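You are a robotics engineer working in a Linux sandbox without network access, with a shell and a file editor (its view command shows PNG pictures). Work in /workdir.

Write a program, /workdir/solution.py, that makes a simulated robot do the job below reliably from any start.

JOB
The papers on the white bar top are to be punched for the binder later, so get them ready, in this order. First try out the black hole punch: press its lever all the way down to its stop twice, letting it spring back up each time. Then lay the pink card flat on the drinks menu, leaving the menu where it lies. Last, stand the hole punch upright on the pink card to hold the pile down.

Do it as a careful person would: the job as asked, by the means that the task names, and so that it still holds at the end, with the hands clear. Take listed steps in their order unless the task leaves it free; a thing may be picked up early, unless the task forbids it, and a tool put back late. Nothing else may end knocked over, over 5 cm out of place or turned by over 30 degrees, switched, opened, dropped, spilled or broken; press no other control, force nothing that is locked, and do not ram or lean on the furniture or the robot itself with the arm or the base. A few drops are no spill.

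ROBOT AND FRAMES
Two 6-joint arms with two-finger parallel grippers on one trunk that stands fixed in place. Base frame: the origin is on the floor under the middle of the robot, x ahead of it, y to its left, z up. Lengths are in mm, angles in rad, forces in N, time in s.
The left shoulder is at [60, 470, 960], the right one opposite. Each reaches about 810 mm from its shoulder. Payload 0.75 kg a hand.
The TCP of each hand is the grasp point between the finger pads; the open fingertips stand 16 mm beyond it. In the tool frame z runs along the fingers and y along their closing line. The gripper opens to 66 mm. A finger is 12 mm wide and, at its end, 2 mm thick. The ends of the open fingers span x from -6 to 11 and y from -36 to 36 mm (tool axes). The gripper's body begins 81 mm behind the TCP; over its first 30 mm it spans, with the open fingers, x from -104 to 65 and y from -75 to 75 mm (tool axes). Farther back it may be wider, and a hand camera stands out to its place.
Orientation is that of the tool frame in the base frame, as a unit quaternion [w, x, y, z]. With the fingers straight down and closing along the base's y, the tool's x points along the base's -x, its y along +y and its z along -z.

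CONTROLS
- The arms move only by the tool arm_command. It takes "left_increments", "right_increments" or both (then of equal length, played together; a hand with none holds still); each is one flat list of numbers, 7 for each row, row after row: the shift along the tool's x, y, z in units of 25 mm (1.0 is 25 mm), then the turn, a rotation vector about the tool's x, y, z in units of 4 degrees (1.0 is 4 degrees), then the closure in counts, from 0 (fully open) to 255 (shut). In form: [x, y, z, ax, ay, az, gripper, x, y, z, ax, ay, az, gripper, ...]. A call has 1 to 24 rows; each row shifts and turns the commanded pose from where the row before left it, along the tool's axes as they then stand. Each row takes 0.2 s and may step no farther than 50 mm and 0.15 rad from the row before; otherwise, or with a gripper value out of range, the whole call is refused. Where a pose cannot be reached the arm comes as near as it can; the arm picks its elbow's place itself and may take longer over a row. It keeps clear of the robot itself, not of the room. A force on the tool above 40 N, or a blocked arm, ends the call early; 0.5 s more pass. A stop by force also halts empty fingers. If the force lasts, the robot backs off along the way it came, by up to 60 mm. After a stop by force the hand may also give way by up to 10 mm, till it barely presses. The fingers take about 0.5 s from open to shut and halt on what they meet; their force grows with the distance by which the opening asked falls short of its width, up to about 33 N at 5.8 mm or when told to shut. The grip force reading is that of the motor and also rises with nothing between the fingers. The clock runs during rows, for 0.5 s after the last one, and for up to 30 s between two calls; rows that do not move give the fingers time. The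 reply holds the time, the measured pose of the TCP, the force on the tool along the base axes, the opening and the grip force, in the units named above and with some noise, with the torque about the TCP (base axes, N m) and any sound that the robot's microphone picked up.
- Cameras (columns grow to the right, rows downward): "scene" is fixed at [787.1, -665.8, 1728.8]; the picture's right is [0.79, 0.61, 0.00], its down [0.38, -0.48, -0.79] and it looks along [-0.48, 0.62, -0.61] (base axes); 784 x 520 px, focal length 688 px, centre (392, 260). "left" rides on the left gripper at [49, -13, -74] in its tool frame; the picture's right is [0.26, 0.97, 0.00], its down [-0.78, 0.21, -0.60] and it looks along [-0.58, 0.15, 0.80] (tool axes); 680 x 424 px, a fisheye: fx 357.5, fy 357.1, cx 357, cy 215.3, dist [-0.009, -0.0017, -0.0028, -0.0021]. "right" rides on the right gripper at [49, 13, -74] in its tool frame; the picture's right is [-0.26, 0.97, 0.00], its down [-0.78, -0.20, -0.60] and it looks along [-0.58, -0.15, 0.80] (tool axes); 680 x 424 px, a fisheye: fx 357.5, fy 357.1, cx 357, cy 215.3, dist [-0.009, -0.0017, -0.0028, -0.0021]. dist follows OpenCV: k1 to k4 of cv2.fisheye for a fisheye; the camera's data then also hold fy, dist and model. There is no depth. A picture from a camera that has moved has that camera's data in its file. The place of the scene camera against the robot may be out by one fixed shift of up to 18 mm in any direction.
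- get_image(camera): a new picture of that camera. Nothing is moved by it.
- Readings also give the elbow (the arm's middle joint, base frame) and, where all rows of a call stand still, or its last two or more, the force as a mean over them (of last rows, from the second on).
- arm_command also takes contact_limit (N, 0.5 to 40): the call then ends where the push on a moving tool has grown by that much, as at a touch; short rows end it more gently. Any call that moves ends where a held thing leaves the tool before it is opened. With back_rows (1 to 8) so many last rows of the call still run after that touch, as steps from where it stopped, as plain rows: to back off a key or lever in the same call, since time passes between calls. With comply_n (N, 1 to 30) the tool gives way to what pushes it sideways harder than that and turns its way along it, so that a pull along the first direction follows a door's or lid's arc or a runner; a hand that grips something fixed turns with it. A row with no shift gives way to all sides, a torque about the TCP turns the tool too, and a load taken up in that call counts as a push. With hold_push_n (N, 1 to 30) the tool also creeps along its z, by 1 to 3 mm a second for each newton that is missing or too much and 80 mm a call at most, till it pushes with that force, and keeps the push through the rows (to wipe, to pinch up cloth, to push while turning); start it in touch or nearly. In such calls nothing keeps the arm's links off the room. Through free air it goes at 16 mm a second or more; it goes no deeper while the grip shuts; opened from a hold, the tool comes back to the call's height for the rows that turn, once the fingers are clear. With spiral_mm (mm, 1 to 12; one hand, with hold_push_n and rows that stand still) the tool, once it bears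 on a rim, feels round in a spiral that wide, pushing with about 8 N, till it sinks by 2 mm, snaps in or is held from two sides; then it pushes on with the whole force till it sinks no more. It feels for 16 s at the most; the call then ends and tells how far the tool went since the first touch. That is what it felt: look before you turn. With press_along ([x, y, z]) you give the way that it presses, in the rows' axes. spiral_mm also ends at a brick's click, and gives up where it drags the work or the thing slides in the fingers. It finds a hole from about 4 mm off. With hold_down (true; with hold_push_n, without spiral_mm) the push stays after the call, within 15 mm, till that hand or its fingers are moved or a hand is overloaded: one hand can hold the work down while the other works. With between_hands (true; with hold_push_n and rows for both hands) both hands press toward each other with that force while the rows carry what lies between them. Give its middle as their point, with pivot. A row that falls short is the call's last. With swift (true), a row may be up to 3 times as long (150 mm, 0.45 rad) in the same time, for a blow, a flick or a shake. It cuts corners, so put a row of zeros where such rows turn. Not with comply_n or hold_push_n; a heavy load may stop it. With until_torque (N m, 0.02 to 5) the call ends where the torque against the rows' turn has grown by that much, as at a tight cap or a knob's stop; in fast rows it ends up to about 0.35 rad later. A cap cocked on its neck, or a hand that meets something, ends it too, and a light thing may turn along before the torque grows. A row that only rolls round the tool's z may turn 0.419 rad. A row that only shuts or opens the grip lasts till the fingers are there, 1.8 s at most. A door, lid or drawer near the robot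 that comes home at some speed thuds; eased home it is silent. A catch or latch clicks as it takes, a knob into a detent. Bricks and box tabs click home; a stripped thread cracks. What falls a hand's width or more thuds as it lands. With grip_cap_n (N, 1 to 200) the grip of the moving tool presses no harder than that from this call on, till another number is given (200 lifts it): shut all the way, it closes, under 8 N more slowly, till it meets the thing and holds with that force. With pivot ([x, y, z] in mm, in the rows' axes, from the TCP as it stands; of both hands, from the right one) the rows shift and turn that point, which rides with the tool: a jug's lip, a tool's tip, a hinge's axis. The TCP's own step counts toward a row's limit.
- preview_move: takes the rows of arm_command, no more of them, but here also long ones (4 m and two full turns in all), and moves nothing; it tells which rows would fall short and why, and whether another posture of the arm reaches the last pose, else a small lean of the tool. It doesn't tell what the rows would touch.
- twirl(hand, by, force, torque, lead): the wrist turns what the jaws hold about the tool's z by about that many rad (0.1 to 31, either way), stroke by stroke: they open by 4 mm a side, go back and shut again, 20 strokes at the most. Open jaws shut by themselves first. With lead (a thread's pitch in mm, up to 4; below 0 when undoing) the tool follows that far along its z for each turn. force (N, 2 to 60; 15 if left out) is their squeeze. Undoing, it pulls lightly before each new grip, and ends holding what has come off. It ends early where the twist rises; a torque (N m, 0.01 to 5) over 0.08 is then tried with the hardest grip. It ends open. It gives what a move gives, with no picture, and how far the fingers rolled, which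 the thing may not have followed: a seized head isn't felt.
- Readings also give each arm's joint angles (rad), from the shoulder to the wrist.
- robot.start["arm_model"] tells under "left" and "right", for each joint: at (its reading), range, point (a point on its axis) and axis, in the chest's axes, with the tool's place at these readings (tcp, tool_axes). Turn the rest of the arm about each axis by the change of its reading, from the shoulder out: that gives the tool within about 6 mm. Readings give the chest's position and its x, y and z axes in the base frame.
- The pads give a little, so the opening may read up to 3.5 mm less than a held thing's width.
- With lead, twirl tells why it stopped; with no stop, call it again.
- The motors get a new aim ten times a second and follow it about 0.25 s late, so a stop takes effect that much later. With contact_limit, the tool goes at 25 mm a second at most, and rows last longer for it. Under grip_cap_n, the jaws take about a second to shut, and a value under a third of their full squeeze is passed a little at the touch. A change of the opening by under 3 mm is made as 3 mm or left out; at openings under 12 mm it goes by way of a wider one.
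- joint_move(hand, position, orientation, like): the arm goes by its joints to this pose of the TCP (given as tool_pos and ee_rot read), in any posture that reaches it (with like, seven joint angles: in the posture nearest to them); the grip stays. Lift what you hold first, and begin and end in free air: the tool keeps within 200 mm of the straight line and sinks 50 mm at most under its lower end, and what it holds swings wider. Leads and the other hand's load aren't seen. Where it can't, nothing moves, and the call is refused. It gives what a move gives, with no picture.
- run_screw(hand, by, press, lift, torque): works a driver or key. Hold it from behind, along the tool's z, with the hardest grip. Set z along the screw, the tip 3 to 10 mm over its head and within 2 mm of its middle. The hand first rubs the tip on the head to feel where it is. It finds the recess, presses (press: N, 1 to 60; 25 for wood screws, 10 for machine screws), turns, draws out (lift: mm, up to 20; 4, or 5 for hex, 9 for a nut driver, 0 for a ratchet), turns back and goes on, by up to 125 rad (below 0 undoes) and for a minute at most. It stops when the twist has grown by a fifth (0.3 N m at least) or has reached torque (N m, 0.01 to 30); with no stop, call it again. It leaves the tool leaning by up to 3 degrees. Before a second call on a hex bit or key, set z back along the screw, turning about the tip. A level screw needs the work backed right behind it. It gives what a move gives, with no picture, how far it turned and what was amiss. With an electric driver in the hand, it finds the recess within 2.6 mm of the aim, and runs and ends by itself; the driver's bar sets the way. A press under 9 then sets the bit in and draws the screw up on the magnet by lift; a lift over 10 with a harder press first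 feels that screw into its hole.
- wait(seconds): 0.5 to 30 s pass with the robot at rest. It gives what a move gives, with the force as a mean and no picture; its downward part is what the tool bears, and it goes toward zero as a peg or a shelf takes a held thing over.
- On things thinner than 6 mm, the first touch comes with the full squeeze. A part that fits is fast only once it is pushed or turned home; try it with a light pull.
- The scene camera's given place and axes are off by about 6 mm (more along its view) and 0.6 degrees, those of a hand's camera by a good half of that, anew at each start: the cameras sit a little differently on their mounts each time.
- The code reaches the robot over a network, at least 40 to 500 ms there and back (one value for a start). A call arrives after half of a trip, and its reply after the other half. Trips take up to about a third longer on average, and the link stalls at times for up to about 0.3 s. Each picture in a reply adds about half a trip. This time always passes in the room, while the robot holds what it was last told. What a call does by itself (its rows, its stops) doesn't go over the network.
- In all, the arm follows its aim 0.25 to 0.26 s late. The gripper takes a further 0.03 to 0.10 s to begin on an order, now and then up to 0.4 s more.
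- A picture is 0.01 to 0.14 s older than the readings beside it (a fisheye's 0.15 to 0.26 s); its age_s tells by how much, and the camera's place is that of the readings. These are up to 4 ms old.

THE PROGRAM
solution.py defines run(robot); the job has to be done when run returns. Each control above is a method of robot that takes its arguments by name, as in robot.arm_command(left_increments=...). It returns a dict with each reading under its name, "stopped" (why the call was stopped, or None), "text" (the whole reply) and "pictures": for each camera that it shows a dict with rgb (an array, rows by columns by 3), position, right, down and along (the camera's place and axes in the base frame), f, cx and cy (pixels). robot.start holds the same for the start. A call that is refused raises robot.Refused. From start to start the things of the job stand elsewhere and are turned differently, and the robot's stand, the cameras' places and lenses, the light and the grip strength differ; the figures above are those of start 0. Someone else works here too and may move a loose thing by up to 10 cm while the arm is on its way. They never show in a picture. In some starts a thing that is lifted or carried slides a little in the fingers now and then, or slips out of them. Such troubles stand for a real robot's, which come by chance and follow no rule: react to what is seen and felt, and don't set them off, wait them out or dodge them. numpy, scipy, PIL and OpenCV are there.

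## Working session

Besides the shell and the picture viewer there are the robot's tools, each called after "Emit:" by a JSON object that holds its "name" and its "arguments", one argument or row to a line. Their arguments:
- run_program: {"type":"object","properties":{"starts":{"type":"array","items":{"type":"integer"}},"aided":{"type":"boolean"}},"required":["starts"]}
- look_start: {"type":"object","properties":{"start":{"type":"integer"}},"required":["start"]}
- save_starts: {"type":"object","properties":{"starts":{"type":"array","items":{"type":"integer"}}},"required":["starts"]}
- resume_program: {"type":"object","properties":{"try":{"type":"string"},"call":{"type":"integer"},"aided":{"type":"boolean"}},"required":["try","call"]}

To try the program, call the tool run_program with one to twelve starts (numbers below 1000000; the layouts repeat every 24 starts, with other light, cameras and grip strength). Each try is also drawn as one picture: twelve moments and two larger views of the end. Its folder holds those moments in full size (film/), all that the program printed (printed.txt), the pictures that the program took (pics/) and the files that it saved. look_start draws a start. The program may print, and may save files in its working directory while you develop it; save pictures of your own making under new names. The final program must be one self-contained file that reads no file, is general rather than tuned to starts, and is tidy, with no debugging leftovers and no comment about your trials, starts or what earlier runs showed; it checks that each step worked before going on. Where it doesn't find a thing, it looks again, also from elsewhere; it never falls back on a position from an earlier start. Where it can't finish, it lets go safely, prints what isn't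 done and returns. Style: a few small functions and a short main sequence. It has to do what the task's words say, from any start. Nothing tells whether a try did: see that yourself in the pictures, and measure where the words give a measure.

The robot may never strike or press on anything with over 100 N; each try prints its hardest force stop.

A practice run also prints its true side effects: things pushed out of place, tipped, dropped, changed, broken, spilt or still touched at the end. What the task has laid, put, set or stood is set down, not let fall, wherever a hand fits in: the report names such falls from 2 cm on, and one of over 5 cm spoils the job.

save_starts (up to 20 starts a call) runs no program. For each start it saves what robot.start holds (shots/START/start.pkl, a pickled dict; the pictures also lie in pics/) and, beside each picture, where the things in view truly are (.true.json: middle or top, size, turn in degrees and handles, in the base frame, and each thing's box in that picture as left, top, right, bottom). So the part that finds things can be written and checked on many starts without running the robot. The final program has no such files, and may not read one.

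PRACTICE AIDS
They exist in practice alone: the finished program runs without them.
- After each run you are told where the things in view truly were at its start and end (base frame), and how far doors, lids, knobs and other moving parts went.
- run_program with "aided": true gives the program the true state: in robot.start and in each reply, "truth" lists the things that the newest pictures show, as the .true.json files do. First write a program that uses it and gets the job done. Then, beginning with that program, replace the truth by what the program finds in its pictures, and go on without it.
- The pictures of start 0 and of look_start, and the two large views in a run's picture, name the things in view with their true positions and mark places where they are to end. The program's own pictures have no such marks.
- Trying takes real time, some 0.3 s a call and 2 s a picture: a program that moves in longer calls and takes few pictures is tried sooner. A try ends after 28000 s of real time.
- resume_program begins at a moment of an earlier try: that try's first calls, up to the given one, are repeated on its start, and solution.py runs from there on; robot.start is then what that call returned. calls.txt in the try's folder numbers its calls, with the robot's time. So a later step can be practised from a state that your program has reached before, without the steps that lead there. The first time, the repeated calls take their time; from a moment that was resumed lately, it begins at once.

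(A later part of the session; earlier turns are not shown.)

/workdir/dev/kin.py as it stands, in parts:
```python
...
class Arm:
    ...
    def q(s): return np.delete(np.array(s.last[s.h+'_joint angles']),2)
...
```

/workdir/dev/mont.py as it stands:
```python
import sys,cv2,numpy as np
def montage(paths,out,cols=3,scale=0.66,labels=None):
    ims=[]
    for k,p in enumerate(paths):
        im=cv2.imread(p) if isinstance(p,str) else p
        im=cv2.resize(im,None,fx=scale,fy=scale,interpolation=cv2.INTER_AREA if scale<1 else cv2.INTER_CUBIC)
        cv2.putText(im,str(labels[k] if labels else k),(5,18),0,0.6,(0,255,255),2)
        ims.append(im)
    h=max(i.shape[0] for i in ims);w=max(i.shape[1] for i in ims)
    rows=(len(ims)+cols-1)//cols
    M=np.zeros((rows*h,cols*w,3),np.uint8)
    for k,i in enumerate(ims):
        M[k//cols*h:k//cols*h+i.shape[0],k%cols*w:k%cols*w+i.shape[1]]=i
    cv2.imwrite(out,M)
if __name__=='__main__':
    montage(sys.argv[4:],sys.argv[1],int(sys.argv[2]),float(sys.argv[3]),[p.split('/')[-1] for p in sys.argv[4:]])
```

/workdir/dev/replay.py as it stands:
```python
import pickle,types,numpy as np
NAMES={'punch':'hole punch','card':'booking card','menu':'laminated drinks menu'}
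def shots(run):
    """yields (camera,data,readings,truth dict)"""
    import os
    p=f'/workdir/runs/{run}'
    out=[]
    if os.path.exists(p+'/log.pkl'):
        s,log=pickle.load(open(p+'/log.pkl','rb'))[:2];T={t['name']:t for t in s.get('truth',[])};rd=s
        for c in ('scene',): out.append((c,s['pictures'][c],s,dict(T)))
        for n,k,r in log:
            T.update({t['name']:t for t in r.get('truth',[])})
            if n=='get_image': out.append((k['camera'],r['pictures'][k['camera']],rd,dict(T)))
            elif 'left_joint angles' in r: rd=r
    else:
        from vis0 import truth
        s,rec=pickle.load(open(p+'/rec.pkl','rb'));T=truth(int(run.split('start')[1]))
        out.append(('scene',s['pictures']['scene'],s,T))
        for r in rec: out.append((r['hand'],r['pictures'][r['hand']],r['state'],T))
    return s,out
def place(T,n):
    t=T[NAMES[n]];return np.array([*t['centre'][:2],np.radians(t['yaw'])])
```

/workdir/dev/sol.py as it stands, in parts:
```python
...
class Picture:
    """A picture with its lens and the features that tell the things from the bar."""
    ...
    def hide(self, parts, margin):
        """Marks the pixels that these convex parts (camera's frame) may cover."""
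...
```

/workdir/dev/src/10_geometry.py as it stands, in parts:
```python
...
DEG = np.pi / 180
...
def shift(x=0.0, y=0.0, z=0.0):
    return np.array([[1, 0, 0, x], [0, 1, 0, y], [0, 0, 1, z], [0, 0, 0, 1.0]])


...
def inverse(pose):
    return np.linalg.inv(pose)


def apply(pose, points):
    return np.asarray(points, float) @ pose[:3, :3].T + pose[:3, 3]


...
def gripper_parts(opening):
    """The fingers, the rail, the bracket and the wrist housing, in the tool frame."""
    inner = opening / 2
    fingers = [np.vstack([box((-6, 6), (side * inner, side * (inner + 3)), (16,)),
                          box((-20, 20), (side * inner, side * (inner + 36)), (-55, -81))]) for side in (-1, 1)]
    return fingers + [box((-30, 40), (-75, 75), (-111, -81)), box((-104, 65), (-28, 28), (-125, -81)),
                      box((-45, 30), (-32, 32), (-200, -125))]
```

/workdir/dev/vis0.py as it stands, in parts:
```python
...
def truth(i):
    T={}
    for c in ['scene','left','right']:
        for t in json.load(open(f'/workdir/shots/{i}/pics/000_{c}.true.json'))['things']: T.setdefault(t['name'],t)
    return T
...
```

View /tmp/p.png

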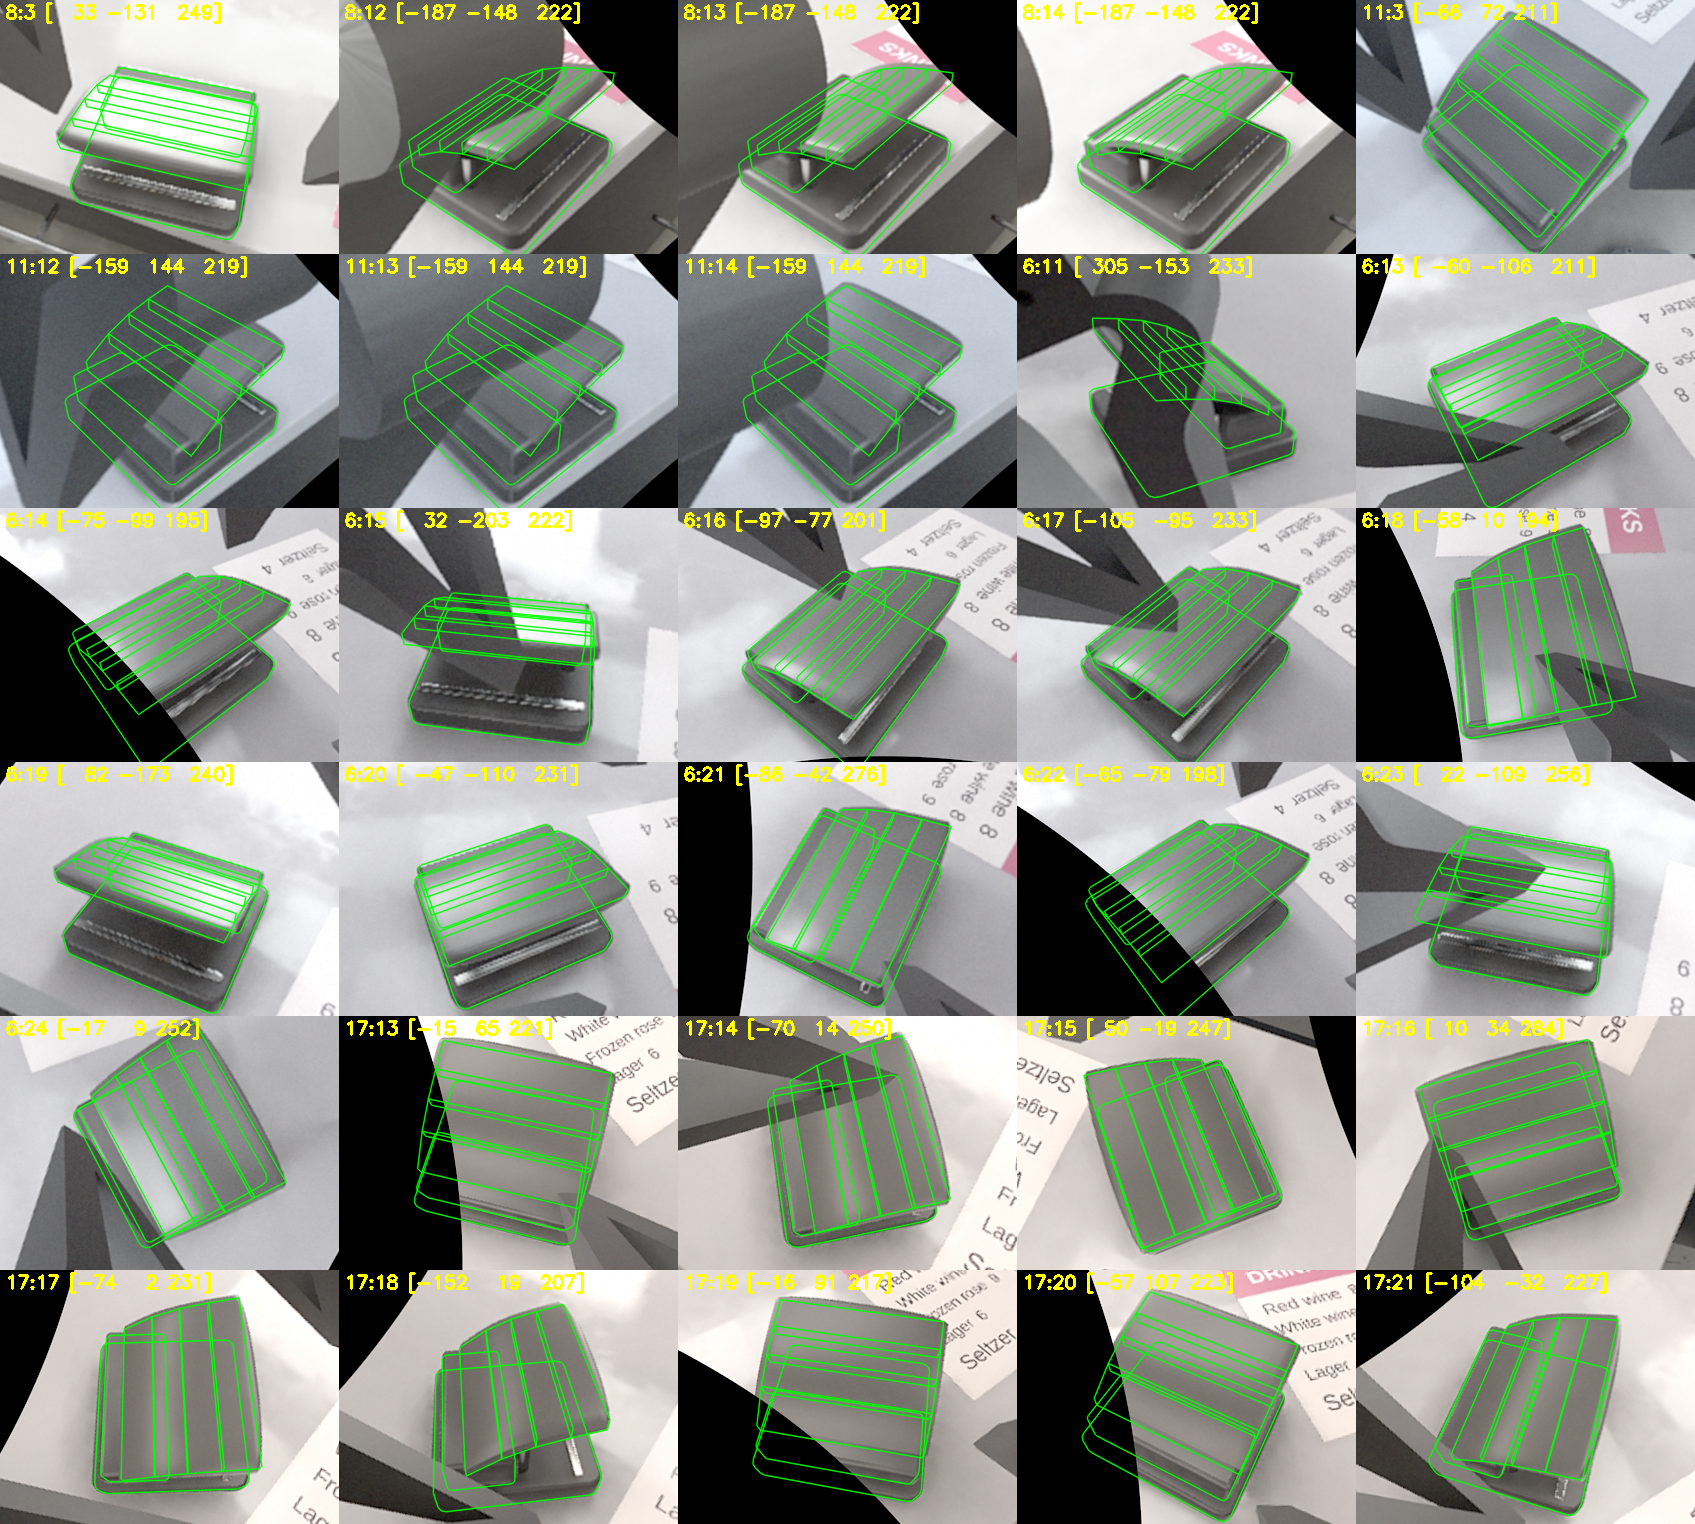

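```bash
cd /workdir/runs/005_start8; ls film; python -c "
import cv2,glob
for f in sorted(glob.glob('film/*')): print(f,cv2.imread(f).shape if f.endswith('png') or f.endswith('jpg') else '')"
```

```text
00_0s.png
01_6s.png
02_22s.png
03_28s.png
04_33s.png
05_40s.png
06_52s.png
07_58s.png
08_64s.png
09_69s.png
10_80s.png
11_85s.png
film/00_0s.png (400, 640, 3)
film/01_6s.png (400, 640, 3)
film/02_22s.png (400, 640, 3)
film/03_28s.png (400, 640, 3)
film/04_33s.png (400, 640, 3)
film/05_40s.png (400, 640, 3)
film/06_52s.png (400, 640, 3)
film/07_58s.png (400, 640, 3)
film/08_64s.png (400, 640, 3)
film/09_69s.png (400, 640, 3)
film/10_80s.png (400, 640, 3)
film/11_85s.png (400, 640, 3)
```

View /workdir/runs/005_start8/film.png

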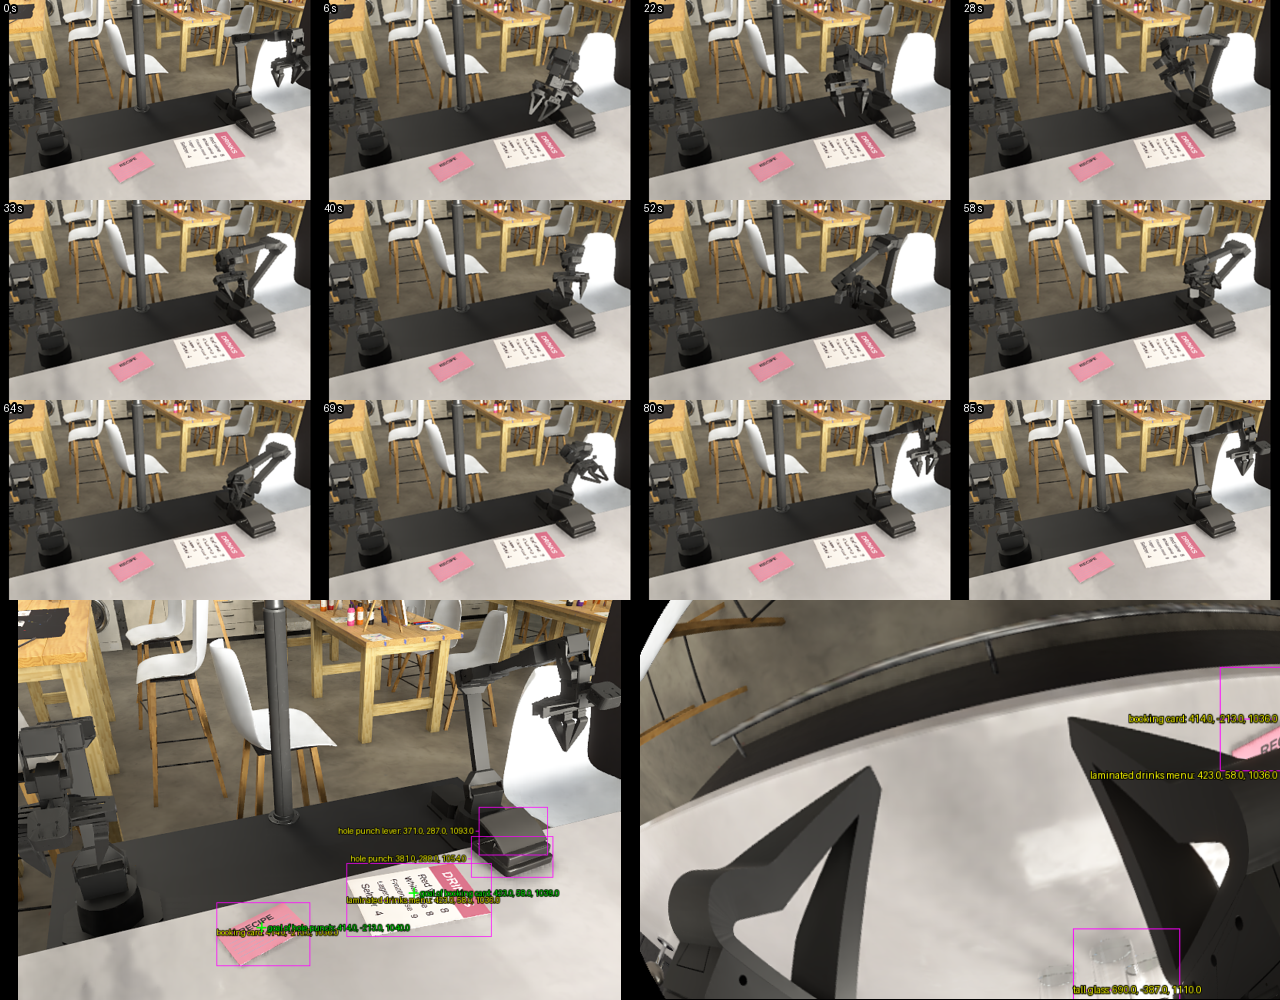

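```bash
cd /workdir/dev; cat > an10.py <<'EOF'
from an7 import *
ims=[]
for s in [('005_start11',5),('005_start11',12),('005_start11',14),('004_start17',3)]:
    run,k,c,d,E,T,rd=[v for v in V if v[:2]==s][0];p=Picture(d)
    G=shift(*rd[c+'_tool_pos']);q=rd[c+'_ee_rot'];G[:3,:3]=Rotation.from_quat([*q[1:],q[0]]).as_matrix()
    p.hide([apply(inverse(p.given)@G,g) for g in gripper_parts(rd[c+'_width'])[:2]],6)
    im=(255*(d['rgb'][...,::-1]/255.)**.6).astype(np.uint8).copy()
    cv2.drawContours(im,cv2.findContours((p.clear==0).astype(np.uint8),cv2.RETR_LIST,1)[0],-1,(0,255,0),1);ims.append(im)
montage(ims,'/tmp/p.png',2,1)
from vis0 import truth
import json
for i in range(24):
    T=truth(i);G=[t['centre'][:2] for c in ('scene','left','right') for t in json.load(open(f'/workdir/shots/{i}/pics/000_{c}.true.json'))['things'] if 'glass' in t['name']]
    G=np.unique(np.array(G),axis=0) if G else np.zeros((0,2));P={n:place(T,n)/[1,1,DEG] for n in NAMES}
    print(i,*[f'{n} {P[n].round().astype(int)}' for n in P],'glass',G.astype(int).tolist(),'min d',np.linalg.norm(G-P['card'][:2],axis=1).min().round() if len(G) else '', 'others',[n for n in T if not any(w in n for w in ('punch','card','menu','glass'))])
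EOF
python an10.py
```

```text
0 punch [ 527  128 -122] card [ 457 -283  -68] menu [ 512 -102   89] glass [[735, -510]] min d 359.0 others []
1 punch [633 265 -68] card [ 451 -191   22] menu [545  31 -79] glass [] min d  others []
2 punch [516 301  45] card [ 464 -237   60] menu [ 512    3 -175] glass [[690, -349]] min d 252.0 others []
3 punch [ 501  314 -112] card [ 471 -188   20] menu [445  48  66] glass [[690, -322]] min d 257.0 others []
4 punch [ 588  304 -156] card [ 396 -202 -148] menu [ 519  -41 -102] glass [[690, -354]] min d 331.0 others []
5 punch [460 296  40] card [ 419 -277  109] menu [432  21 -80] glass [[690, -411]] min d 302.0 others []
6 punch [505 167 -79] card [ 410 -200 -144] menu [488   4  93] glass [[690, -421]] min d 357.0 others []
7 punch [511  30  14] card [ 463 -351 -135] menu [ 450 -176  -95] glass [[690, -586]] min d 327.0 others []
8 punch [381 288 -85] card [ 414 -213  107] menu [423  58  -6] glass [[690, -387]] min d 326.0 others []
9 punch [586 164  74] card [ 448 -314  -30] menu [ 506 -100  168] glass [[690, -417]] min d 263.0 others []
10 punch [533 209  -2] card [ 513 -340  117] menu [ 557 -125   91] glass [] min d  others []
11 punch [389 217   6] card [ 460 -336  155] menu [499  -8 -87] glass [[690, -422]] min d 246.0 others []
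12 punch [508 284 -95] card [ 396 -234 -157] menu [472 -43 -82] glass [] min d  others []
13 punch [426 277   7] card [ 597 -218  -66] menu [ 452  -28 -173] glass [[690, -464]] min d 263.0 others []
14 punch [539 312 165] card [ 523 -302  151] menu [526   9 -99] glass [[690, -417]] min d 203.0 others []
15 punch [592 232  69] card [ 546 -205   74] menu [ 436   19 -112] glass [[690, -398]] min d 241.0 others []
16 punch [412 221 149] card [ 381 -305 -107] menu [465 -65 -76] glass [[690, -475]] min d 353.0 others []
17 punch [455 130  42] card [ 619 -206   -5] menu [510 -31 -92] glass [[730, -460]] min d 277.0 others []
18 punch [436 255 -44] card [ 516 -125 -140] menu [ 582   83 -103] glass [] min d  others []
19 punch [436 261 105] card [ 390 -238 -178] menu [544   4 169] glass [[690, -438]] min d 361.0 others []
20 punch [484  68 100] card [ 409 -427  -29] menu [ 454 -253  -77] glass [[690, -592]] min d 326.0 others []
21 punch [488  54 124] card [ 510 -362   69] menu [ 523 -192   84] glass [] min d  others []
22 punch [388 167 -31] card [ 527 -256  -77] menu [509 -41  88] glass [[648, -410], [708, -490], [728, -350]] min d 196.0 others []
23 punch [510  74  96] card [ 427 -440 -175] menu [ 393 -152  168] glass [[690, -520]] min d 275.0 others []
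```

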